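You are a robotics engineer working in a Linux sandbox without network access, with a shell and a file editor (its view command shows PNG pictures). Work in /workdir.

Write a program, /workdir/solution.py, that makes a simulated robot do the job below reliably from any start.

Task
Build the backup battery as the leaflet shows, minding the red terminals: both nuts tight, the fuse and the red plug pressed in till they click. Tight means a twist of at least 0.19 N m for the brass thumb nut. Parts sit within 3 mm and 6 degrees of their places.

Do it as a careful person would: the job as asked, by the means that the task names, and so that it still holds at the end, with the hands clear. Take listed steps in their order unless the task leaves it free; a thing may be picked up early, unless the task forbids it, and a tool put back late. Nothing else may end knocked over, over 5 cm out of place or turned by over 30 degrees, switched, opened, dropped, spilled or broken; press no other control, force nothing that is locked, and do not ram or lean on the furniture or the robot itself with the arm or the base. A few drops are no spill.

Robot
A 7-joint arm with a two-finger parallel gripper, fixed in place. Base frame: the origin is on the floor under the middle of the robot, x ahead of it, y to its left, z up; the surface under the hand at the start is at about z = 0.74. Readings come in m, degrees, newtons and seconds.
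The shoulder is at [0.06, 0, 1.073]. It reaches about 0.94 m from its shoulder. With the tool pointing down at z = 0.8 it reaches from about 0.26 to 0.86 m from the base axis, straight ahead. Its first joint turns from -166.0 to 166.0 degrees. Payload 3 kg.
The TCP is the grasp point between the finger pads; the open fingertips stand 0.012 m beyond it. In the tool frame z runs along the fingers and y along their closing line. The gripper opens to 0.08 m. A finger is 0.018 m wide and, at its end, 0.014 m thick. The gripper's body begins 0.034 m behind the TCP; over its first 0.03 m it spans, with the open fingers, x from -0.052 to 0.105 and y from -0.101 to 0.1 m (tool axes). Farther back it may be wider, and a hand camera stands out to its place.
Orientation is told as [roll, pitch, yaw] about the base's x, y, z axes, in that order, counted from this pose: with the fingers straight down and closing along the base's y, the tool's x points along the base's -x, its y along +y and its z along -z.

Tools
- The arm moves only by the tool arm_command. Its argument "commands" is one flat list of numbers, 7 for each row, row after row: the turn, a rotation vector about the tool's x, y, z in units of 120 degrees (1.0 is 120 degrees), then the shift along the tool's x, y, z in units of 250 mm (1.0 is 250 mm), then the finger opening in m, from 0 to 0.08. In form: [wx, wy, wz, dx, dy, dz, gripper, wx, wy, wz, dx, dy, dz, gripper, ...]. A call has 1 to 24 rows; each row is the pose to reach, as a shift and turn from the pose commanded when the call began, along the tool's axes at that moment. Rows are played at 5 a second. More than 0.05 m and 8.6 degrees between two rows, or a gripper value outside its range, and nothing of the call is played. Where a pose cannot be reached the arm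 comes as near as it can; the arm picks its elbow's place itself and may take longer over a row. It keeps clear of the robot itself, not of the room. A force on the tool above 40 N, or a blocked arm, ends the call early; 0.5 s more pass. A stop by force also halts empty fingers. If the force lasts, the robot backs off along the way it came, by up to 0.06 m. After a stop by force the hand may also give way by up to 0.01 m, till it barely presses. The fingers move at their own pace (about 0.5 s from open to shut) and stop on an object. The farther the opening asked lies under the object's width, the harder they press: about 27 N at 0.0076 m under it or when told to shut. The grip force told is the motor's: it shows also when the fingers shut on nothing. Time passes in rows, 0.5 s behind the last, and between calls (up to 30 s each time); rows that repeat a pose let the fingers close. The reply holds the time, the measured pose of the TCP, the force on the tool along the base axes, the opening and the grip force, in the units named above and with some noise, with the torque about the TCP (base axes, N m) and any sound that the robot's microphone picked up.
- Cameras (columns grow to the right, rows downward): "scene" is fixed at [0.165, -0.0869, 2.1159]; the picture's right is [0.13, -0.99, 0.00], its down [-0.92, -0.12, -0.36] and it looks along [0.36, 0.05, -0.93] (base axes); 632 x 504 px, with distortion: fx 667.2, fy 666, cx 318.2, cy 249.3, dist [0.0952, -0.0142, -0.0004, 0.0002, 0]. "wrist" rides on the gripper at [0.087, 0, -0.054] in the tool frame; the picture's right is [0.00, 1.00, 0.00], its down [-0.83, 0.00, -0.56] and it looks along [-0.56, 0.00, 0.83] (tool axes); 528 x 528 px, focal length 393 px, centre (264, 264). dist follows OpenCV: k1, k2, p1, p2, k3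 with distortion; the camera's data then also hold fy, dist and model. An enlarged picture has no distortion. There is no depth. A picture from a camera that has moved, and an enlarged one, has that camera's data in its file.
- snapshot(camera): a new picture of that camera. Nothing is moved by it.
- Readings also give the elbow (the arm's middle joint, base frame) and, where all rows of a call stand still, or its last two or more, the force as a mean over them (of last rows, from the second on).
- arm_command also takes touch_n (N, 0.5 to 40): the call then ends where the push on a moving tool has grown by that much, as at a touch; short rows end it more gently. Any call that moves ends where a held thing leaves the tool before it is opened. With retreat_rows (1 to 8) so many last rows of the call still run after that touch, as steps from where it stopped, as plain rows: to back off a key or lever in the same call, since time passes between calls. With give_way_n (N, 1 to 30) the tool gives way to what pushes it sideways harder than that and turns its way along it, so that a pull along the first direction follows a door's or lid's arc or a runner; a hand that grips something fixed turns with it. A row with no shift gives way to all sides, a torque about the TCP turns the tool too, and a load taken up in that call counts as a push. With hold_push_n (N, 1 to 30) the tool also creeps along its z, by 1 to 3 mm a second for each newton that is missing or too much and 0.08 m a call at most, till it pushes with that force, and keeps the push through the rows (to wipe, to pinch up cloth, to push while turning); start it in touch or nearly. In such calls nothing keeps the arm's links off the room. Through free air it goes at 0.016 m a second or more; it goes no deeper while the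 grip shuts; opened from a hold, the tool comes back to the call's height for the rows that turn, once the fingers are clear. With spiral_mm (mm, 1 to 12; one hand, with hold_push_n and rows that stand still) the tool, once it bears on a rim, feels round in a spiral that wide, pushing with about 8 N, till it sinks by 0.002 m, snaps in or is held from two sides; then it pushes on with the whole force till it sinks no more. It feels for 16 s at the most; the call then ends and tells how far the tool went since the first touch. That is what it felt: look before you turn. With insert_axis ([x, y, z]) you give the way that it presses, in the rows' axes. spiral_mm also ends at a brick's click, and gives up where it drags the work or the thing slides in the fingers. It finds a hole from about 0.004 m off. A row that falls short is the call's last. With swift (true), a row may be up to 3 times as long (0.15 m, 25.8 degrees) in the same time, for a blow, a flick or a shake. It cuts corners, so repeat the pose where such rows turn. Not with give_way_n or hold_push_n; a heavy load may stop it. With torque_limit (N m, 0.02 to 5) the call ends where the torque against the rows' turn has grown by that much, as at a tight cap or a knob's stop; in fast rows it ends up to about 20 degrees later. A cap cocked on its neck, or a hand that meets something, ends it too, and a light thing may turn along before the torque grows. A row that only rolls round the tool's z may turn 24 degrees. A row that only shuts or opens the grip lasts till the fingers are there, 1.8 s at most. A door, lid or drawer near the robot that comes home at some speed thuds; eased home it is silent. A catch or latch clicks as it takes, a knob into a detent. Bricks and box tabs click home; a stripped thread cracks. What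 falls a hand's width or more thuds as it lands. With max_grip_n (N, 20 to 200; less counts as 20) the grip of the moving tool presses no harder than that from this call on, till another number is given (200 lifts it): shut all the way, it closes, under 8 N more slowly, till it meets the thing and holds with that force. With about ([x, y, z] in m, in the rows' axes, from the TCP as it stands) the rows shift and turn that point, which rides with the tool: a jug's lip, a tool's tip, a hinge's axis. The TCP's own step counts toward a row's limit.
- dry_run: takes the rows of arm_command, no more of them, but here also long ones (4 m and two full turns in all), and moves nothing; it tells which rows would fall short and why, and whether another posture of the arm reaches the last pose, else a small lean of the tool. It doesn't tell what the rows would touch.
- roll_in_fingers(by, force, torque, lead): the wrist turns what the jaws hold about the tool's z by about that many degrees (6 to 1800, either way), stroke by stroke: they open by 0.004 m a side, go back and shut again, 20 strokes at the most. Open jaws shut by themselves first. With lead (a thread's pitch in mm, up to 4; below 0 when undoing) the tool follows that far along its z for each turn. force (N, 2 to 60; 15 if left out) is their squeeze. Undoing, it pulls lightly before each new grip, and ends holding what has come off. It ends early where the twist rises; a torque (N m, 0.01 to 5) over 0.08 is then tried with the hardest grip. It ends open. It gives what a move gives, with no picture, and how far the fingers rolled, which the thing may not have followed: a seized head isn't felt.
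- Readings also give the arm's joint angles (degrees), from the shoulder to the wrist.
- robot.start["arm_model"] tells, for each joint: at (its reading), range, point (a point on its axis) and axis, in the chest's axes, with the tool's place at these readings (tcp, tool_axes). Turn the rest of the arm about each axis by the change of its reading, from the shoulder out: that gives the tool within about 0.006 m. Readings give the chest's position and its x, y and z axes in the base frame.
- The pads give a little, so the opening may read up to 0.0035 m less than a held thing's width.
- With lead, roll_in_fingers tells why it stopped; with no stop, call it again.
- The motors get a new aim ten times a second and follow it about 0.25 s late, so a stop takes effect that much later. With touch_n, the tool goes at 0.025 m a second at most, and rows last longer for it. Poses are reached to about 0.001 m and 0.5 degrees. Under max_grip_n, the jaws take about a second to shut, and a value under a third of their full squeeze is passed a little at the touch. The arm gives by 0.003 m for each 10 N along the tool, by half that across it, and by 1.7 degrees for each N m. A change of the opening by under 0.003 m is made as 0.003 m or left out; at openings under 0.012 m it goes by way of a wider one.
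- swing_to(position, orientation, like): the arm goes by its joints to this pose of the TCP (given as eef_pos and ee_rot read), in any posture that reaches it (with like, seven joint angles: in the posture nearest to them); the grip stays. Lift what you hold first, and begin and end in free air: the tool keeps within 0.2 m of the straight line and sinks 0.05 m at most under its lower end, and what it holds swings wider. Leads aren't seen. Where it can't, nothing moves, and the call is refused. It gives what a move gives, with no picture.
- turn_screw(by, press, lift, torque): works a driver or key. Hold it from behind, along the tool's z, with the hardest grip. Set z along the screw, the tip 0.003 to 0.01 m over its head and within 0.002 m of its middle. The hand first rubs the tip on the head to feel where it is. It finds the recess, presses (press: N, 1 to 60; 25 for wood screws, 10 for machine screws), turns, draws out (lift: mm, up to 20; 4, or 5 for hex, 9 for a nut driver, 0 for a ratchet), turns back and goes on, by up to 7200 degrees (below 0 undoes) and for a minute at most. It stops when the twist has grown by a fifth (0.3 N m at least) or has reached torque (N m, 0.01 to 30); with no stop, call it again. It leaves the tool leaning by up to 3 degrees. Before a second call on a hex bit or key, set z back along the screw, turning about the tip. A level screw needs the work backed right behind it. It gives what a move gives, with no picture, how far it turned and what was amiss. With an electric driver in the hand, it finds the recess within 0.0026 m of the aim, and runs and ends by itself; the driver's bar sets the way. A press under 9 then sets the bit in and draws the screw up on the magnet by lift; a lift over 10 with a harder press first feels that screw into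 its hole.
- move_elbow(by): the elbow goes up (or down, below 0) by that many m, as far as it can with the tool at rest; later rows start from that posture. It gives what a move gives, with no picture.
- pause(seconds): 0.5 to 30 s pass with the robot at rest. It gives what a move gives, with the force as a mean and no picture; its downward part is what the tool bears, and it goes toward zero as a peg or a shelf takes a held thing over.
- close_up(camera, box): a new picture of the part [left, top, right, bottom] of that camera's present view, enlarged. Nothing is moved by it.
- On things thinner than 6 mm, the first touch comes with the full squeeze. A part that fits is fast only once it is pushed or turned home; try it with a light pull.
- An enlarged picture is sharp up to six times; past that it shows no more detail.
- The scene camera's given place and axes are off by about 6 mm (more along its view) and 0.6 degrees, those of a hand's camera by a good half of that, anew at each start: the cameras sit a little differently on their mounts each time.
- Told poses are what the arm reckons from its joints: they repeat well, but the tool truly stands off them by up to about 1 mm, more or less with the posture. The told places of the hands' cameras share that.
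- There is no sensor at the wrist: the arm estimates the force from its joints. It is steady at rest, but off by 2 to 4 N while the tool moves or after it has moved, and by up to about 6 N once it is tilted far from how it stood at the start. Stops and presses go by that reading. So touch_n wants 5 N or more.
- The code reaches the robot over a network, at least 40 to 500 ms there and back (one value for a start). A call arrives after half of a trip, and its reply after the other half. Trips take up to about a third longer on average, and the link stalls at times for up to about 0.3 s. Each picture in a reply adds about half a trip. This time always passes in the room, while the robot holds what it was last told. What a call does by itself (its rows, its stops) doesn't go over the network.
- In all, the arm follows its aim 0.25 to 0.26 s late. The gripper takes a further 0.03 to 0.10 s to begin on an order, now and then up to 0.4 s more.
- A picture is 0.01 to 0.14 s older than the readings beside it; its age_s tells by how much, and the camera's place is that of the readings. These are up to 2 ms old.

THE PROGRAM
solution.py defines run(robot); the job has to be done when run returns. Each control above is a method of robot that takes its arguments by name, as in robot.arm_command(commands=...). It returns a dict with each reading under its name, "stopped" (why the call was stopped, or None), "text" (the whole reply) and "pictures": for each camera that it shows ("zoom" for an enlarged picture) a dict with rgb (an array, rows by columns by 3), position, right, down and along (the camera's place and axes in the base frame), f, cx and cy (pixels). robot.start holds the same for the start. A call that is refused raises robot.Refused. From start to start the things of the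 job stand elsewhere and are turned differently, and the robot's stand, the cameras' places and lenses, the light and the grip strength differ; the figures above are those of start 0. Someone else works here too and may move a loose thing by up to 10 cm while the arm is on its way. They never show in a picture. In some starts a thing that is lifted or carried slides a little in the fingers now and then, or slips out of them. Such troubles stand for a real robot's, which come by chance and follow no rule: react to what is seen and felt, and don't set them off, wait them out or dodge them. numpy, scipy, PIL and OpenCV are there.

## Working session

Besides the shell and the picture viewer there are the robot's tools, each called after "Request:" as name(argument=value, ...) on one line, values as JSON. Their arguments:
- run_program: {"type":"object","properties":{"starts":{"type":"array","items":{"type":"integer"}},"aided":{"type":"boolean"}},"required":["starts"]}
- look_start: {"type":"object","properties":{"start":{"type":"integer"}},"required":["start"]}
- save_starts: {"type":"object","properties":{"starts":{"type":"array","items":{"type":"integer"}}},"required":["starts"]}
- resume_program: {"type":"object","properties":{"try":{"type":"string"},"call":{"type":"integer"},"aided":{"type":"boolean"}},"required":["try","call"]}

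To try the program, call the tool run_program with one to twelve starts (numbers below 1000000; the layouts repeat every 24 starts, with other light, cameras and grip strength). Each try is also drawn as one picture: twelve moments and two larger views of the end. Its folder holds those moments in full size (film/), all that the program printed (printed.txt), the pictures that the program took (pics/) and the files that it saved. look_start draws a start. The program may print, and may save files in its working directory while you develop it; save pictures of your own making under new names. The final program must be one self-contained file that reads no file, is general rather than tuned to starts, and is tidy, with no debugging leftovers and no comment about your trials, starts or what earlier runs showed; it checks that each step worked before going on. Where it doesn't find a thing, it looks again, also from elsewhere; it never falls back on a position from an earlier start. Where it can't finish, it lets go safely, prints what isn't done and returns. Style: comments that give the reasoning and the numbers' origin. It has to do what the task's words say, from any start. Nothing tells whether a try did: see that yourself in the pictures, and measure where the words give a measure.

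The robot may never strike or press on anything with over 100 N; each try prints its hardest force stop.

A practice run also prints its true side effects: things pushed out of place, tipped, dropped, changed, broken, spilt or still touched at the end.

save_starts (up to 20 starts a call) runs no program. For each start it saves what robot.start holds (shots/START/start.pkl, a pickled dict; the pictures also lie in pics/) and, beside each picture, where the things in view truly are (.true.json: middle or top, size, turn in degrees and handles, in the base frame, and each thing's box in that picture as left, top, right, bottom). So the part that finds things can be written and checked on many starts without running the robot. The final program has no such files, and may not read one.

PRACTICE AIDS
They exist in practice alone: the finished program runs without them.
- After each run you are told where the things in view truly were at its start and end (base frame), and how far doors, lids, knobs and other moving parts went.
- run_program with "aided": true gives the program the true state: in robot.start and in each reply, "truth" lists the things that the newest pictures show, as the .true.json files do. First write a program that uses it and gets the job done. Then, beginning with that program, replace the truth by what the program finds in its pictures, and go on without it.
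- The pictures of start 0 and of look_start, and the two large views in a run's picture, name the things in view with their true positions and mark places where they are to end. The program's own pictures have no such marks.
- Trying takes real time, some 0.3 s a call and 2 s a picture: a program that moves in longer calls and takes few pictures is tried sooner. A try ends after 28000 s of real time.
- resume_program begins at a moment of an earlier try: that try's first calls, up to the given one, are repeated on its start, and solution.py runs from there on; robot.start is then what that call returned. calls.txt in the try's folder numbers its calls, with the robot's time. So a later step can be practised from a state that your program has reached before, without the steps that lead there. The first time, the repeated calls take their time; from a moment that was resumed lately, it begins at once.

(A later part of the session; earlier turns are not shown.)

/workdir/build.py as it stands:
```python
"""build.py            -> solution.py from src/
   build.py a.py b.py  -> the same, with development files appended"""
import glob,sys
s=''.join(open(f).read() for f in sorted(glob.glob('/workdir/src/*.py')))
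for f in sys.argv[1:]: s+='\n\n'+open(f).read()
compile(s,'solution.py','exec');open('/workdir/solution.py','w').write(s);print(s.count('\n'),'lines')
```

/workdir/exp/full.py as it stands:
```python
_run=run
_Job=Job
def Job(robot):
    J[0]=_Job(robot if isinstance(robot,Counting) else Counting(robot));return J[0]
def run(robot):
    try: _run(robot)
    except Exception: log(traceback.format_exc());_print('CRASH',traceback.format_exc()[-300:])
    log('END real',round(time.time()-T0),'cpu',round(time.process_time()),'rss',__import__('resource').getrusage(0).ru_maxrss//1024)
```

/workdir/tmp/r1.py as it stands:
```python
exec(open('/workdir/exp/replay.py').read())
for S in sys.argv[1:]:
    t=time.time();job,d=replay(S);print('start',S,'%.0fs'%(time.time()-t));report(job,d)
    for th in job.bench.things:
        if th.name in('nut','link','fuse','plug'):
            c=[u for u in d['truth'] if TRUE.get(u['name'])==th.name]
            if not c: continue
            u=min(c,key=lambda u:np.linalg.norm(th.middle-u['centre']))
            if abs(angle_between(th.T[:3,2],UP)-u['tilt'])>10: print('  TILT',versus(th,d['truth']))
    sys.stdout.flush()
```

```bash
cd /workdir && export OMP_NUM_THREADS=1 && (timeout 560 python3 tmp/r1.py 25 26 27 28 29 30 > tmp/o1.txt 2>&1 & timeout 560 python3 tmp/r1.py 31 32 33 34 35 > tmp/o2.txt 2>&1; wait); cat tmp/o1.txt tmp/o2.txt | cut -c1-200
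```

```text
start 25 22s
start 26 23s
start 27 24s
   stand   [0.771 0.312 0.756] yaw   -45 tilt    0 lift -0.0 [(0.34, 0.19), (0.94, 0.63)]
  TILT nut     [0.703 0.132 0.751] yaw    68 tilt   40 lift -1.0 | err [-0.   1.1  3.1] yaw 165 tilt 0
start 28 25s
   lid     [0.563 0.64  0.764] yaw   -61 tilt   28 lift -0.0 | err [1.3 0.1 0.4] yaw -61 tilt 28 [(0.4, 0.15), (0.45, 0.34), (0.41, 0.15), (0.53, 0.66)]
start 29 22s
start 30 21s
start 31 21s
start 32 26s
   stand   [0.771 0.36  0.756] yaw   -65 tilt    0 lift -0.0 [(0.29, 0.12), (0.9, 0.5)]
   nut     [0.876 0.261 0.749] yaw  -132 tilt    8 lift -1.0 | err [-1.3  1.2  0.6] yaw -134 tilt 0 [(0.43, 0.49), (0.0, 0.0), (0.0, 0.0), (0.0, 0.0), (0.0, 0.0)]
start 33 22s
start 34 23s
start 35 21s
```

```bash
cd /workdir && python3 build.py exp/devrun.py exp/hooks.py exp/full.py
```

```text
2587 lines
```

Request:
run_program(starts=[75,82,83,80,73,76])

```text
start 75: the program ran to its end; ended at 1058 s after 720 calls; force stops 0; side effects: none; picture: runs/034_start75/film.png
truly, at the start (base frame, m): battery frame middle [0.548, 0.4, 0.821], turned -40.0 degrees; blue battery cell middle [0.689, 0.493, 0.79], turned -111.0 degrees; blue battery cell middle [0.266, 0.459, 0.79], turned 124.0 degrees; blue battery cell middle [0.409, 0.352, 0.79], turned 14.0 degrees; blue battery cell middle [0.359, 0.431, 0.79], turned 44.0 degrees; green cell divider middle [0.381, 0.598, 0.796], turned -40.0 degrees; orange cell link middle [0.485, 0.321, 0.753], turned 22.0 degrees; green cell divider middle [0.414, 0.571, 0.796], turned -40.0 degrees; orange cell link middle [0.614, 0.564, 0.753], turned -25.0 degrees; green cell divider middle [0.443, 0.547, 0.796], turned -40.0 degrees; orange cell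 link middle [0.513, 0.176, 0.753], turned 110.0 degrees; black battery lid middle [0.807, 0.28, 0.78], turned 125.0 degrees; brass thumb nut middle [0.703, 0.131, 0.748], turned 165.0 degrees; brass thumb nut middle [0.736, 0.543, 0.748], turned 146.0 degrees; yellow fuse middle [0.632, 0.448, 0.744], turned 63.0 degrees; red isolator plug middle [0.441, 0.181, 0.749], turned 129.0 degrees
truly, at the end (base frame, m): battery frame middle [0.543, 0.398, 0.821], turned -38.0 degrees; blue battery cell middle [0.579, 0.37, 0.799], turned 142.0 degrees; blue battery cell middle [0.53, 0.407, 0.799], turned 142.0 degrees; blue battery cell middle [0.506, 0.426, 0.799], turned -38.0 degrees; blue battery cell middle [0.555, 0.388, 0.799], turned -38.0 degrees; green cell divider middle [0.542, 0.398, 0.813], turned -38.0 degrees; green cell divider middle [0.567, 0.378, 0.813], turned -38.0 degrees; orange cell link middle [0.554, 0.411, 0.853], turned -38.0 degrees; black battery lid middle [0.543, 0.397, 0.878], turned -38.0 degrees; brass thumb nut middle [0.488, 0.44, 0.893], turned 65.0 degrees; brass thumb nut middle [0.736, 0.543, 0.748], turned 146.0 degrees; yellow fuse middle [0.632, 0.448, 0.744], turned 63.0 degrees; red isolator plug middle [0.441, 0.181, 0.749], turned 129.0 degrees; lid rest middle [0.77, 0.311, 0.756], turned -45.0 degrees; backup battery leaflet middle [0.485, 0.803, 0.873], turned -40.0 degrees; link board middle [0.629, 0.262, 0.747], turned -45.0 degrees
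the left nut: the nut isn't where it was
the right nut: no grip on a nut will do
the right nut: no grip on a nut will do
the right nut: no grip on a nut will do
the right nut: no grip on a nut will do
the right nut: no grip on a nut will do
the right nut: no grip on a nut will do
the right nut: no grip on a nut will do
the right nut: no grip on a nut will do
the right nut: no grip on a nut will do
the right nut: no grip on a nut will do
Given up: the right nut isn't in its place.
Not done: the right nut, the fuse, the plug.

start 82: the program ran to its end; ended at 1624 s after 1048 calls; force stops 0; side effects: none; picture: runs/034_start82/film.png
truly, at the start (base frame, m): battery frame middle [0.552, 0.481, 0.821], turned -45.0 degrees; blue battery cell middle [0.517, 0.728, 0.79], turned -77.0 degrees; blue battery cell middle [0.352, 0.789, 0.79], turned 174.0 degrees; blue battery cell middle [0.44, 0.347, 0.79], turned -138.0 degrees; blue battery cell middle [0.252, 0.551, 0.79], turned 146.0 degrees; green cell divider middle [0.33, 0.659, 0.796], turned -35.0 degrees; orange cell link middle [0.448, 0.448, 0.753], turned 167.0 degrees; green cell divider middle [0.365, 0.635, 0.796], turned -35.0 degrees; orange cell link middle [0.67, 0.596, 0.753], turned 174.0 degrees; green cell divider middle [0.395, 0.613, 0.796], turned -35.0 degrees; orange cell link middle [0.672, 0.169, 0.753], turned -145.0 degrees; black battery lid middle [0.779, 0.469, 0.778], turned -69.0 degrees; brass thumb nut middle [0.812, 0.191, 0.748], turned 123.0 degrees; brass thumb nut middle [0.577, 0.247, 0.748], turned 123.0 degrees; yellow fuse middle [0.489, 0.274, 0.744], turned -5.0 degrees; red isolator plug middle [0.515, 0.349, 0.749], turned -109.0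 degrees
truly, at the end (base frame, m): battery frame middle [0.537, 0.453, 0.821], turned -42.0 degrees; blue battery cell middle [0.571, 0.422, 0.799], turned 138.0 degrees; blue battery cell middle [0.548, 0.443, 0.799], turned -42.0 degrees; black battery lid middle [0.537, 0.453, 0.878], turned -42.0 degrees; brass thumb nut middle [0.588, 0.408, 0.893], turned 172.0 degrees; yellow fuse middle [0.51, 0.477, 0.903], turned 138.0 degrees; red isolator plug middle [0.564, 0.429, 0.906], turned -42.0 degrees; link board middle [0.629, 0.332, 0.747], turned -45.0 degrees; lid rest middle [0.783, 0.388, 0.756], turned -45.0 degrees; fuse block middle [0.732, 0.279, 0.748], turned -45.0 degrees
the middle divider: the divider has shifted in the fingers
The battery is built.

start 83: the program ran to its end; ended at 1650 s after 1196 calls; force stops 0; side effects: none; picture: runs/034_start83/film.png
truly, at the start (base frame, m): battery frame middle [0.639, 0.009, 0.821], turned -80.0 degrees; blue battery cell middle [0.448, 0.26, 0.79], turned 132.0 degrees; blue battery cell middle [0.526, 0.06, 0.79], turned -128.0 degrees; blue battery cell middle [0.547, 0.22, 0.79], turned 59.0 degrees; blue battery cell middle [0.756, 0.177, 0.79], turned 48.0 degrees; green cell divider middle [0.646, 0.265, 0.796], turned -79.0 degrees; orange cell link middle [0.45, -0.133, 0.753], turned 122.0 degrees; green cell divider middle [0.654, 0.223, 0.796], turned -79.0 degrees; orange cell link middle [0.679, -0.356, 0.753], turned 163.0 degrees; green cell divider middle [0.661, 0.186, 0.796], turned -79.0 degrees; orange cell link middle [0.524, -0.201, 0.753], turned -1.0 degrees; black battery lid middle [0.923, -0.128, 0.768], turned 61.0 degrees; brass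 thumb nut middle [0.522, 0.0, 0.748], turned 153.0 degrees; brass thumb nut middle [0.458, -0.208, 0.748], turned -40.0 degrees; yellow fuse middle [0.551, -0.291, 0.744], turned 21.0 degrees; red isolator plug middle [0.426, 0.017, 0.749], turned 104.0 degrees
truly, at the end (base frame, m): battery frame middle [0.637, 0.009, 0.821], turned -81.0 degrees; blue battery cell middle [0.634, 0.024, 0.799], turned 99.0 degrees; blue battery cell middle [0.639, -0.006, 0.799], turned -81.0 degrees; blue battery cell middle [0.644, -0.037, 0.799], turned 99.0 degrees; blue battery cell middle [0.629, 0.054, 0.799], turned -81.0 degrees; green cell divider middle [0.631, 0.039, 0.813], turned -81.0 degrees; green cell divider middle [0.637, 0.008, 0.813], turned 99.0 degrees; orange cell link middle [0.614, 0.036, 0.853], turned -81.0 degrees; green cell divider middle [0.641, -0.021, 0.813], turned 99.0 degrees; orange cell link middle [0.625, -0.025, 0.853], turned 100.0 degrees; black battery lid middle [0.637, 0.009, 0.878], turned -81.0 degrees; brass thumb nut middle [0.648, -0.059, 0.893], turned -142.0 degrees; brass thumb nut middle [0.626, 0.077, 0.893], turned -127.0 degrees; yellow fuse middle [0.632, 0.045, 0.903], turned 99.0 degrees; red isolator plug middle [0.643, -0.027, 0.906], turned -81.0 degrees; link board middle [0.58, -0.16, 0.747], turned -90.0 degrees
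the fuse: the fuse seems to have been moved
the fuse: the fuse isn't where it was
the fuse: it doesn't sit right
the fuse: the fuse has shifted in the fingers
the fuse: the fuse isn't where it was
the fuse: it doesn't sit right
the fuse: the fuse lies otherwise than it seemed
the fuse: the fuse lies otherwise than it seemed
the fuse: the fuse isn't where it was
the fuse: the fuse lies otherwise than it seemed
the fuse: it won't go in
the fuse: the fuse isn't where it was
The battery is built.

start 80: the program ran to its end; ended at 1437 s after 1038 calls; force stops 0; side effects: none; picture: runs/034_start80/film.png
truly, at the start (base frame, m): battery frame middle [0.532, 0.563, 0.821], turned 38.0 degrees; blue battery cell middle [0.548, 0.368, 0.79], turned 125.0 degrees; blue battery cell middle [0.187, 0.59, 0.79], turned 57.0 degrees; blue battery cell middle [0.454, 0.315, 0.79], turned 144.0 degrees; blue battery cell middle [0.267, 0.575, 0.79], turned 143.0 degrees; green cell divider middle [0.353, 0.671, 0.796], turned -74.0 degrees; orange cell link middle [0.523, 0.267, 0.757], turned -56.0 degrees; green cell divider middle [0.365, 0.63, 0.796], turned -74.0 degrees; orange cell link middle [0.661, 0.527, 0.753], turned 71.0 degrees; green cell divider middle [0.375, 0.594, 0.796], turned -74.0 degrees; orange cell link middle [0.661, 0.128, 0.753], turned 135.0 degrees; black battery lid middle [0.822, 0.371, 0.769], turned -157.0 degrees; brass thumb nut middle [0.635, 0.475, 0.748], turned 104.0 degrees; brass thumb nut middle [0.877, 0.26, 0.748], turned -134.0 degrees; yellow fuse middle [0.427, 0.434, 0.744], turned 144.0 degrees; red isolator plug middle [0.616, 0.407, 0.749], turned -164.0 degrees
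truly, at the end (base frame, m): battery frame middle [0.532, 0.564, 0.821], turned 38.0 degrees; blue battery cell middle [0.519, 0.555, 0.799], turned -142.0 degrees; blue battery cell middle [0.568, 0.593, 0.799], turned -142.0 degrees; blue battery cell middle [0.544, 0.574, 0.799], turned 38.0 degrees; blue battery cell middle [0.496, 0.537, 0.799], turned 38.0 degrees; black battery lid middle [0.532, 0.564, 0.878], turned 38.0 degrees; brass thumb nut middle [0.478, 0.522, 0.893], turned 169.0 degrees; brass thumb nut middle [0.586, 0.607, 0.893], turned -116.0 degrees; yellow fuse middle [0.504, 0.543, 0.903], turned -142.0 degrees; red isolator plug middle [0.561, 0.587, 0.906], turned 38.0 degrees; divider rack middle [0.364, 0.63, 0.755], turned -74.0 degrees; backup battery leaflet middle [0.594, 0.881, 0.873], turned -38.0 degrees; link board middle [0.586, 0.285, 0.747], turned -32.0 degrees; lid rest middle [0.771, 0.359, 0.756], turned -65.0 degrees
the right front link: the link slipped out of the fingers
the plug: the arm fell short
the plug: the plug can't be made out from there
the plug: the plug lies otherwise than it seemed
the plug: the plug lies otherwise than it seemed
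the plug: the plug isn't where it was
The battery is built.

start 73: the program ran to its end; ended at 1690 s after 1204 calls; force stops 0; side effects: none; picture: runs/034_start73/film.png
truly, at the start (base frame, m): battery frame middle [0.543, 0.305, 0.821], turned 49.0 degrees; blue battery cell middle [0.392, 0.396, 0.79], turned 62.0 degrees; blue battery cell middle [0.572, 0.547, 0.79], turned -58.0 degrees; blue battery cell middle [0.719, 0.402, 0.79], turned -12.0 degrees; blue battery cell middle [0.551, 0.68, 0.79], turned 51.0 degrees; green cell divider middle [0.701, 0.562, 0.796], turned -93.0 degrees; orange cell link middle [0.585, -0.095, 0.753], turned 99.0 degrees; green cell divider middle [0.699, 0.519, 0.796], turned -93.0 degrees; orange cell link middle [0.603, 0.133, 0.767], turned 87.0 degrees; green cell divider middle [0.697, 0.482, 0.796], turned -93.0 degrees; orange cell link middle [0.792, 0.124, 0.753], turned -2.0 degrees; black battery lid middle [0.701, 0.212, 0.777], turned -91.0 degrees; brass thumb nut middle [0.785, 0.228, 0.748], turned 16.0 degrees; brass thumb nut middle [0.604, -0.072, 0.748], turned 120.0 degrees; yellow fuse middle [0.695, -0.109, 0.744], turned 157.0 degrees; red isolator plug middle [0.845, 0.106, 0.749], turned -178.0 degrees
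truly, at the end (base frame, m): battery frame middle [0.541, 0.307, 0.821], turned 47.0 degrees; blue battery cell middle [0.531, 0.295, 0.799], turned -132.0 degrees; blue battery cell middle [0.511, 0.273, 0.799], turned 48.0 degrees; blue battery cell middle [0.552, 0.317, 0.799], turned 47.0 degrees; blue battery cell middle [0.573, 0.34, 0.799], turned -133.0 degrees; green cell divider middle [0.562, 0.329, 0.813], turned -132.0 degrees; green cell divider middle [0.542, 0.306, 0.813], turned -132.0 degrees; orange cell link middle [0.529, 0.318, 0.853], turned -133.0 degrees; green cell divider middle [0.521, 0.284, 0.813], turned -132.0 degrees; black battery lid middle [0.542, 0.307, 0.878], turned 48.0 degrees; brass thumb nut middle [0.495, 0.256, 0.893], turned 41.0 degrees; brass thumb nut middle [0.588, 0.357, 0.893], turned 137.0 degrees; yellow fuse middle [0.518, 0.28, 0.903], turned 47.0 degrees; red isolator plug middle [0.566, 0.333, 0.906], turned -132.0 degrees; divider rack middle [0.699, 0.521, 0.755], turned -93.0 degrees; link board middle [0.569, 0.137, 0.747], turned -94.0 degrees
cell 4: the cell slipped out of the fingers
cell 4: the cell lies otherwise than it seemed
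cell 4: the cell lies otherwise than it seemed
cell 4: the cell lies otherwise than it seemed
cell 4: the cell slipped out of the fingers
cell 4: the cell lies otherwise than it seemed
cell 4: a nut lies 0.004 m from where it was
the plug: the plug slipped out of the fingers
The battery is built.

start 76: the program ran to its end; ended at 1471 s after 1020 calls; force stops 0; side effects: none; picture: runs/034_start76/film.png
truly, at the start (base frame, m): battery frame middle [0.498, 0.542, 0.821], turned -44.0 degrees; blue battery cell middle [0.356, 0.394, 0.79], turned -126.0 degrees; blue battery cell middle [0.153, 0.753, 0.79], turned 150.0 degrees; blue battery cell middle [0.222, 0.571, 0.79], turned 114.0 degrees; blue battery cell middle [0.316, 0.534, 0.79], turned 93.0 degrees; green cell divider middle [0.354, 0.756, 0.796], turned -30.0 degrees; orange cell link middle [0.517, 0.322, 0.753], turned 94.0 degrees; green cell divider middle [0.391, 0.735, 0.796], turned -30.0 degrees; orange cell link middle [0.795, 0.299, 0.753], turned 120.0 degrees; green cell divider middle [0.423, 0.717, 0.796], turned -30.0 degrees; orange cell link middle [0.705, 0.316, 0.769], turned -34.0 degrees; black battery lid middle [0.562, 0.64, 0.764], turned -61.0 degrees; brass thumb nut middle [0.672, 0.521, 0.748], turned 108.0 degrees; brass thumb nut middle [0.595, 0.237, 0.748], turned -84.0 degrees; yellow fuse middle [0.811, 0.222, 0.744], turned 16.0 degrees; red isolator plug middle [0.376, 0.464, 0.749], turned -83.0 degrees
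truly, at the end (base frame, m): battery frame middle [0.496, 0.542, 0.821], turned -45.0 degrees; blue battery cell middle [0.507, 0.531, 0.799], turned -45.0 degrees; blue battery cell middle [0.464, 0.574, 0.799], turned -45.0 degrees; blue battery cell middle [0.485, 0.553, 0.799], turned 135.0 degrees; black battery lid middle [0.496, 0.542, 0.878], turned -45.0 degrees; brass thumb nut middle [0.545, 0.493, 0.893], turned -99.0 degrees; brass thumb nut middle [0.448, 0.591, 0.893], turned -12.0 degrees; yellow fuse middle [0.471, 0.567, 0.903], turned 135.0 degrees; red isolator plug middle [0.521, 0.516, 0.906], turned -44.0 degrees; divider rack middle [0.391, 0.735, 0.755], turned -30.0 degrees
cell 2: the arm fell short
the left divider: the divider lies otherwise than it seemed
the middle divider: the divider lies otherwise than it seemed
the middle divider: the divider can't be made out from there
the fuse: it doesn't sit right
The battery is built.
```

```bash
cd /workdir && cp -r src src_v7; grep -n "checkpoint 1[34]" runs/034_start83/log.txt; sed -n '/checkpoint 13/,/checkpoint 14/p' runs/034_start83/log.txt | cut -c1-190 | grep -v "load 0\.[4-9]" | head -120
```

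```text
219:[ 773 1103.4] checkpoint 13 real 1188
357:[1135 1573.4] checkpoint 14 real 1790
[ 773 1103.4] checkpoint 13 real 1188
[ 773 1103.4] plan the fuse at [ 0.55 -0.29  0.74] w 29.0 tcp [-12.06   0.    23.14] lean 24>66 seat cost 1.4 0.1s
[ 779 1110.7]   inspect [0.86 0.76] [-0.   -0.33  0.07]mm [-0.07  0.    0.  ]deg lift 0.0 tilt 90
[ 783 1116.1] PRINT the fuse: the fuse seems to have been moved
[ 783 1116.1] plan the fuse at [ 0.55 -0.29  0.74] w 29.0 tcp [-12.06   0.    23.14] lean 24>66 seat cost 1.4 0.1s
[ 787 1118.2]   recover fuse [ 0.55 -0.29  0.74] shows (np.float64(-0.9897413049007847), np.float64(1.9436875476763662))
[ 797 1130.2]   found [ 0.5  -0.31  0.74] [0.49 0.65] lift -0.0 tilt 90
[ 797 1130.2] PRINT the fuse: the fuse isn't where it was
[ 797 1130.2] plan the fuse at [ 0.5  -0.31  0.74] w 29.0 tcp [-12.06   0.    23.14] lean 24>66 seat cost 1.4 0.1s
[ 802 1137.0]   inspect [0.67 0.73] [ 0.   -0.11 -0.03]mm [ 0.4 -0.  -0. ]deg lift -0.0 tilt 90
[ 816 1156.7]   battery 0.63 [-0.04 -0.13  0.53]mm [-0.    0.15 -0.61]deg
[ 819 1159.6]   battery 0.63 [ 0.03 -0.01  0.29]mm [ 0.02 -0.02 -0.06]deg
[ 831 1170.8]   battery 0.63 [ 0.11  0.03 -0.14]mm [ 0.01 -0.02  0.06]deg
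[ 835 1175.7]   battery 0.57 [-0.53  1.06 -2.92]mm [ 0.04 -0.22  0.38]deg
[ 835 1175.7]   SITS NOT [ 4.06 -0.53 13.28]mm [11.35  1.2   3.4 ]deg
[ 839 1180.6]   battery 0.39 [0.58 0.22 1.82]mm [-0.12  0.15 -0.31]deg
[ 839 1180.6]   SITS NOT [ 0.03 -1.36  7.39]mm [ 9.59 -0.29 -0.21]deg
[ 839 1180.6] VERIFY the fuse False 0.54 0.70
[ 839 1180.6]   recover fuse [0.63 0.05 0.91] shows (np.float64(0.7029575891620501), np.float64(1.4208451918822105))
[ 848 1195.4]   found [0.63 0.04 0.91] [0.5  0.39] lift 159.2 tilt 89
[ 848 1195.4] PRINT the fuse: it doesn't sit right
[ 848 1195.4] plan the fuse at [0.63 0.04 0.91] w 9.000000000000002 tcp [ 0.    7.12 28.17] lean 35>54 seat cost 1.0 0.1s
[ 853 1201.5]   inspect [0.62 0.43] [-0.55 -0.44  1.2 ]mm [-5.12  0.96 -0.09]deg lift 159.8 tilt 83
[ 868 1221.2] PRINT the fuse: the fuse has shifted in the fingers
[ 868 1221.2] replan False table [0.46 0.26 0.75]
[ 874 1245.2]    ! arm_command stopped in row 4: the force on the tool changed by as much as was asked; the commanded pose now lies on the ro F [0.9, 0.9, 0.1] g 0.0085 None []
[ 877 1251.6] plan the fuse at [0.46 0.25 0.76] w 9.000000000000002 tcp [ 0.    7.12 28.17] lean 36>54 seat cost 1.0 0.1s
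[ 883 1256.8]   recover fuse [0.46 0.25 0.76] shows (np.float64(-0.9999989407039074), np.float64(1.5056875483625938))
[ 893 1269.2]   found [0.48 0.25 0.74] [0.74 0.68] lift -0.0 tilt 90
[ 893 1269.2] PRINT the fuse: the fuse isn't where it was
[ 893 1269.2] plan the fuse at [0.48 0.25 0.74] w 29.0 tcp [12.16  0.   22.87] lean 18>72 seat cost 1.3 0.1s
[ 898 1274.7]   inspect [0.76 0.72] [-0.   -0.4   0.21]mm [-0.16  0.   -0.  ]deg lift -0.0 tilt 90
[ 913 1295.5]   battery 0.64 [-0.51 -0.52  0.29]mm [0.1  0.19 0.28]deg
[ 916 1298.3]   battery 0.68 [-0.26  0.1  -0.42]mm [-0.01  0.01  0.1 ]deg
[ 926 1308.1]   battery 0.65 [ 0.33 -0.22  0.1 ]mm [-0.02 -0.05 -0.05]deg
[ 930 1313.1]   battery 0.62 [-0.05  0.59 -1.9 ]mm [ 0.06 -0.21  0.1 ]deg
[ 930 1313.1]   SITS NOT [ 2.68 -1.18 11.04]mm [10.41  0.96  4.07]deg
[ 934 1318.1]   battery 0.43 [ 0.52 -0.35  1.23]mm [ 0.02  0.04 -0.28]deg
[ 934 1318.1]   SITS NOT [-0.2  -0.67  8.03]mm [ 5.57 -0.15  0.24]deg
[ 934 1318.1] VERIFY the fuse False 0.46 0.70
[ 934 1318.1]   recover fuse [0.63 0.04 0.91] shows (np.float64(0.6961035333378107), np.float64(1.4432936900954199))
[ 943 1332.4]   found [0.63 0.04 0.91] [0.58 0.34] lift 156.8 tilt 69
[ 943 1332.4] PRINT the fuse: it doesn't sit right
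[ 943 1332.4] plan the fuse at [0.63 0.04 0.91] w 9.000000000000002 tcp [ 0.    5.89 29.54] lean 27>42 seat cost 1.0 0.2s
[ 948 1345.8]   inspect [0.91 0.59] [  0.12 -17.02  16.79]mm [-69.38   0.4    0.58]deg lift 156.8 tilt 0
[ 948 1345.8] PRINT the fuse: the fuse lies otherwise than it seemed
[ 948 1345.8] plan the fuse at [0.62 0.04 0.91] w 29.0 tcp [ 0.29  0.   24.78] lean 6>6 seat cost 0.0 0.5s
[ 953 1353.0]   inspect [0.89 0.64] [10.64  0.17 15.19]mm [ -0.71 -49.75  -7.09]deg lift 171.1 tilt 50
[ 953 1353.0] PRINT the fuse: the fuse lies otherwise than it seemed
[ 953 1353.0] plan the fuse at [0.63 0.05 0.92] w 29.0 tcp [ 0.87  0.   24.66] lean 32>18 seat cost 0.0 0.3s
[ 958 1361.2]   recover fuse [0.63 0.05 0.92] shows (np.float64(-0.1679872677726989), np.float64(2.5730673432206337))
[ 967 1372.8]   found [0.63 0.04 0.91] [0.71 0.4 ] lift 156.8 tilt 69
[ 967 1372.8] PRINT the fuse: the fuse isn't where it was
[ 967 1372.8] plan the fuse at [0.63 0.04 0.91] w 9.000000000000002 tcp [ 0.    5.17 30.12] lean 33>36 seat cost 1.1 0.2s
[ 972 1383.9]   inspect [0.77 0.43] [-0.65  3.84  1.26]mm [7.26 0.96 0.97]deg lift 159.0 tilt 77
[ 972 1383.9] PRINT the fuse: the fuse lies otherwise than it seemed
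[ 972 1383.9] plan the fuse at [0.63 0.04 0.91] w 9.000000000000002 tcp [ 0.    5.89 29.54] lean 35>42 seat cost 1.0 0.2s
[ 976 1388.1]   inspect [0.82 0.52] [ 0.09 -0.42  3.06]mm [-6.11 -0.35  0.5 ]deg lift 160.8 tilt 71
[ 991 1407.4]   battery 0.74 [-0.14  0.01 -0.23]mm [-0.07  0.07  0.16]deg
[ 994 1411.0]   load 0.38 [-0.2   0.18 -1.39]mm [2.25 0.18 0.66]deg g 0.0083 30.1
[ 994 1411.0]   battery 0.80 [ 0.   -0.1   0.41]mm [ 0.04 -0.02  0.04]deg
[ 996 1412.8]    ! arm_command None F [-2.0, 0.9, 2.3] g 0.0083 None ['out of reach, approached as far as the arm can: row 1 (row 1: the arm is stretched; short by 0.003 m and 1.0 degrees)']
[ 999 1415.5]    ! arm_command None F [-0.8, -0.3, 3.8] g 0.0083 None ['out of reach, approached as far as the arm can: row 1 (row 1: the arm is stretched; short by 0.005 m and 0.0 degrees)'
[1003 1419.5]    ! arm_command None F [-1.5, 0.7, 3.6] g 0.0083 None ['out of reach, approached as far as the arm can: row 1 (row 1: the arm is stretched; short by 0.006 m and 0.0 degrees)']
[1006 1421.2]   load 0.39 [0.03 0.94 0.51]mm [0.12 0.08 0.23]deg g 0.0083 29.6
[1006 1421.2]   battery 0.80 [0.14 0.02 0.07]mm [0.02 0.   0.02]deg
[1007 1421.2]    ! arm_command None F [-1.3, 1.3, 1.6] g 0.0083 None ['out of reach, approached as far as the arm can: row 1 (row 1: the arm is stretched; short by 0.003 m and 1.0 degrees)']
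[1008 1423.0]    ! arm_command None F [-0.8, 1.3, 3.4] g 0.0083 None ['out of reach, approached as far as the arm can: row 1 (row 1: the arm is stretched; short by 0.005 m and 1.0 degrees)']
[1012 1426.5]    ! arm_command None F [-1.5, 0.6, 2.2] g 0.0083 None ['out of reach, approached as far as the arm can: row 1 (row 1: the arm is stretched; short by 0.005 m and 0.0 degrees)']
[1015 1429.2]    ! arm_command None F [-1.6, 1.2, 3.4] g 0.0083 None ['out of reach, approached as far as the arm can: row 1 (row 1: the arm is stretched; short by 0.006 m and 0.0 degrees)']
[1018 1430.9]   load 0.39 [-0.07  0.16  0.44]mm [ 0.24 -0.11  0.07]deg g 0.0083 29.9
[1018 1430.9]   battery 0.82 [-0.01  0.05  0.35]mm [-0.02  0.02 -0.  ]deg
[1019 1430.9]    ! arm_command None F [-1.2, 0.9, 2.4] g 0.0083 None ['out of reach, approached as far as the arm can: row 1 (row 1: the arm is stretched; short by 0.005 m and 0.0 degrees)']
[1020 1432.8]    ! arm_command None F [-1.3, 1.0, 2.1] g 0.0083 None ['out of reach, approached as far as the arm can: row 1 (row 1: the arm is stretched; short by 0.006 m and 0.0 degrees)']
[1021 1433.6]    ! arm_command None F [-0.7, 0.4, 1.8] g 0.0083 None ['out of reach, approached as far as the arm can: row 1 (row 1: the arm is stretched; short by 0.004 m and 0.0 degrees)']
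[1022 1434.5]    ! arm_command None F [-1.1, 0.5, 2.0] g 0.0083 None ['out of reach, approached as far as the arm can: row 1 (row 1: the arm is stretched; short by 0.005 m and 0.0 degrees)']
[1023 1435.4]    ! arm_command None F [-1.7, 0.4, 2.0] g 0.0083 None ['out of reach, approached as far as the arm can: row 1 (row 1: the arm is stretched; short by 0.005 m and 0.0 degrees)']
[1024 1436.2]    ! arm_command None F [-1.4, 1.4, 2.4] g 0.0083 None ['out of reach, approached as far as the arm can: row 1 (row 1: the arm is stretched; short by 0.005 m and 0.0 degrees)']
[1025 1437.1]    ! arm_command None F [-1.8, 0.5, 2.3] g 0.0083 None ['out of reach, approached as far as the arm can: row 1 (row 1: the arm is stretched; short by 0.004 m and 0.0 degrees)']
[1026 1437.9]    ! arm_command None F [-1.4, 0.4, 2.4] g 0.0083 None ['out of reach, approached as far as the arm can: row 1 (row 1: the arm is stretched; short by 0.004 m and 0.0 degrees)']
[1027 1438.8]    ! arm_command None F [-2.0, 0.2, 2.8] g 0.0083 None ['out of reach, approached as far as the arm can: row 1 (row 1: the arm is stretched; short by 0.006 m and 0.0 degrees)']
[1030 1440.4]   battery 0.80 [-0.07 -0.01 -0.13]mm [-0.   -0.01  0.02]deg
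[1032 1443.0]    ! arm_command None F [-1.6, 0.2, 2.5] g 0.0083 None ['out of reach, approached as far as the arm can: row 1 (row 1: the arm is stretched; short by 0.006 m and 0.0 degrees)']
[1036 1446.6]    ! arm_command None F [-1.7, 2.1, 1.3] g 0.0083 None ['out of reach, approached as far as the arm can: row 1 (row 1: the arm is stretched; short by 0.005 m and 0.0 degrees)']
[1038 1449.4]    ! arm_command None F [-1.7, 2.1, 1.5] g 0.0083 None ['out of reach, approached as far as the arm can: row 1 (row 1: the arm is stretched; short by 0.005 m and 0.0 degrees)']
[1039 1450.3]    ! arm_command stopped in row 1: the force on the tool changed by as much as was asked; the commanded pose now lies on the ro F [-2.0, 0.6, 1.3] g 0.0083 None []
[1042 1452.8]   battery 0.82 [-0.   -0.02 -0.18]mm [-0.05 -0.01 -0.02]deg
[1043 1452.8]    ! arm_command None F [-2.4, 0.2, 1.2] g 0.0083 None ['out of reach, approached as far as the arm can: row 1 (row 1: the arm is stretched; short by 0.006 m and 0.0 degrees)']
[1044 1454.6]    ! arm_command None F [-2.2, 0.2, 0.9] g 0.0083 None ['out of reach, approached as far as the arm can: row 1 (row 1: the arm is stretched; short by 0.006 m and 0.0 degrees)']
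[1045 1455.4]    ! arm_command None F [-2.2, 0.8, 1.0] g 0.0083 None ['out of reach, approached as far as the arm can: row 1 (row 1: the arm is stretched; short by 0.003 m and 0.0 degrees)']
[1046 1456.2]    ! arm_command None F [-2.1, 1.1, 1.0] g 0.0083 None ['out of reach, approached as far as the arm can: row 1 (row 1: the arm is stretched; short by 0.005 m and 0.0 degrees)']
[1047 1457.1]    ! arm_command None F [-2.2, 1.1, 1.1] g 0.0083 None ['out of reach, approached as far as the arm can: row 1 (row 1: the arm is stretched; short by 0.004 m and 0.0 degrees)']
[1049 1460.2]    ! arm_command None F [-2.1, 1.2, 2.9] g 0.0083 None ['out of reach, approached as far as the arm can: row 1 (row 1: the arm is stretched; short by 0.005 m and 1.0 degrees)']
[1051 1461.9]    ! arm_command None F [0.8, 1.3, 5.2] g 0.0083 None ['out of reach, approached as far as the arm can: row 1 (row 1: the arm is stretched; short by 0.005 m and 0.0 degrees)']
[1054 1463.6]   battery 0.81 [ 0.05 -0.04  0.37]mm [ 0.03 -0.    0.  ]deg
[1056 1465.5]    ! arm_command None F [0.1, 1.3, 2.4] g 0.0083 None ['out of reach, approached as far as the arm can: row 1 (row 1: the arm is stretched; short by 0.005 m and 0.0 degrees)']
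[1059 1468.6]    ! arm_command None F [-1.8, 0.6, 2.0] g 0.0083 None ['out of reach, approached as far as the arm can: row 1 (row 1: the arm is stretched; short by 0.005 m and 0.0 degrees)']
[1061 1470.6]    ! arm_command None F [-2.2, -0.1, 2.0] g 0.0083 None ['out of reach, approached as far as the arm can: row 1 (row 1: the arm is stretched; short by 0.005 m and 0.0 degrees)'
[1063 1472.5]    ! arm_command None F [-1.1, -0.2, 2.3] g 0.0083 None ['out of reach, approached as far as the arm can: row 1 (row 1: the arm is stretched; short by 0.006 m and 0.0 degrees)'
[1065 1475.6] PRINT the fuse: it won't go in
[1065 1475.6] replan True table [0.46 0.26 0.75]
[1071 1498.5]    ! arm_command stopped in row 4: the force on the tool changed by as much as was asked; the commanded pose now lies on the ro F [0.2, -0.4, 0.4] g 0.0083 None []
[1074 1504.9] plan the fuse at [0.46 0.25 0.76] w 9.000000000000002 tcp [ 0.    5.89 29.54] lean 48>42 seat cost 1.0 0.1s
[1080 1513.1]   recover fuse [0.46 0.25 0.76] shows (np.float64(-0.8292962894712773), np.float64(0.7270459737236605))
[1090 1526.5]   found [0.46 0.26 0.76] [0.87 0.7 ] lift -0.0 tilt 0
[1090 1526.5] PRINT the fuse: the fuse isn't where it was
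[1090 1526.5] plan the fuse at [0.46 0.26 0.76] w 29.0 tcp [-0.29  0.   24.78] lean 6>6 seat cost 0.0 0.4s
[1095 1534.0]   inspect [0.85 0.69] [-0.3   0.33  0.  ]mm [0.   0.   0.53]deg lift -0.0 tilt 0
[1110 1552.4]   battery 0.79 [ 0.66 -0.02 -0.15]mm [-0.16 -0.35  0.04]deg
[1113 1555.3]   battery 0.81 [ 0.45 -0.39 -0.27]mm [-0.01 -0.04 -0.02]deg
[1127 1567.3]    ! arm_command None F [-3.0, -0.7, 10.5] g 0.029 snap ['heard: snap']
[1133 1573.4]   battery 0.73 [-0.54 -0.06  0.33]mm [-0.07  0.13  0.  ]deg
[1133 1573.4]   sits [-0.37  0.71  1.48]mm [ 0.54 -0.83 -0.05]deg
[1133 1573.4] VERIFY the fuse True 0.82 0.99
[1135 1573.4]   battery 0.80 [-0.12 -0.09  0.01]mm [-0.02  0.03 -0.02]deg
[1135 1573.4]   sits [-0.37  0.7   1.5 ]mm [ 0.57 -0.84 -0.01]deg
[1135 1573.4] VERIFY the fuse True 0.83 0.99
[1135 1573.4] checkpoint 14 real 1790
```

```bash
cd /workdir && ls runs/034_start83/v08[3-5]* runs/034_start83/v09[3-5]* && cat exp/m.py && python3 exp/m.py 034_start83 v0839_ver v0848_found v0934_ver v0948_insp && cat src/e_search.py
```

```text
runs/034_start83/v0831_bat.jpg
runs/034_start83/v0835_bat.jpg
runs/034_start83/v0839_bat.jpg
runs/034_start83/v0839_lost.jpg
runs/034_start83/v0839_ver.jpg
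runs/034_start83/v0848_found.jpg
runs/034_start83/v0853_insp.jpg
runs/034_start83/v0930_bat.jpg
runs/034_start83/v0934_bat.jpg
runs/034_start83/v0934_lost.jpg
runs/034_start83/v0934_ver.jpg
runs/034_start83/v0943_found.jpg
runs/034_start83/v0948_insp.jpg
runs/034_start83/v0953_insp.jpg
runs/034_start83/v0958_lost.jpg
import sys,cv2,numpy as np,glob
run=sys.argv[1];ims=[]
for n in sys.argv[2:]:
    f=sorted(glob.glob(f'/workdir/runs/{run}/v*{n}*.jpg'))[0] if '/' not in n else f'/workdir/runs/{run}/{n}'
    im=cv2.imread(f);h=400;im=cv2.resize(im,(im.shape[1]*h//im.shape[0],h),interpolation=cv2.INTER_AREA)
    for k in range(0,im.shape[1]-100,h if im.shape[1]%h==0 else 10**6):
        t=cv2.resize(im[:,k:k+h] if im.shape[1]%h==0 else im,(h,h)).copy();cv2.putText(t,f.split('/')[-1][:-4],(4,16),0,.55,(0,0,255),2);ims.append(t)
while len(ims)%3 and len(ims)>3: ims.append(np.zeros_like(ims[0]))
cv2.imwrite('/workdir/tmp/m.png',np.vstack([np.hstack(ims[k:k+3]) for k in range(0,len(ims),3)]))Traceback (most recent call last):
  File "/workdir/exp/m.py", line 4, in <module>
    f=sorted(glob.glob(f'/workdir/runs/{run}/v*{n}*.jpg'))[0] if '/' not in n else f'/workdir/runs/{run}/{n}'
      ~~~~~~~~~~~~~~~~~~~~~~~~~~~~~~~~~~~~~~~~~~~~~~~~~~~~^^^
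IndexError: list index out of range
```

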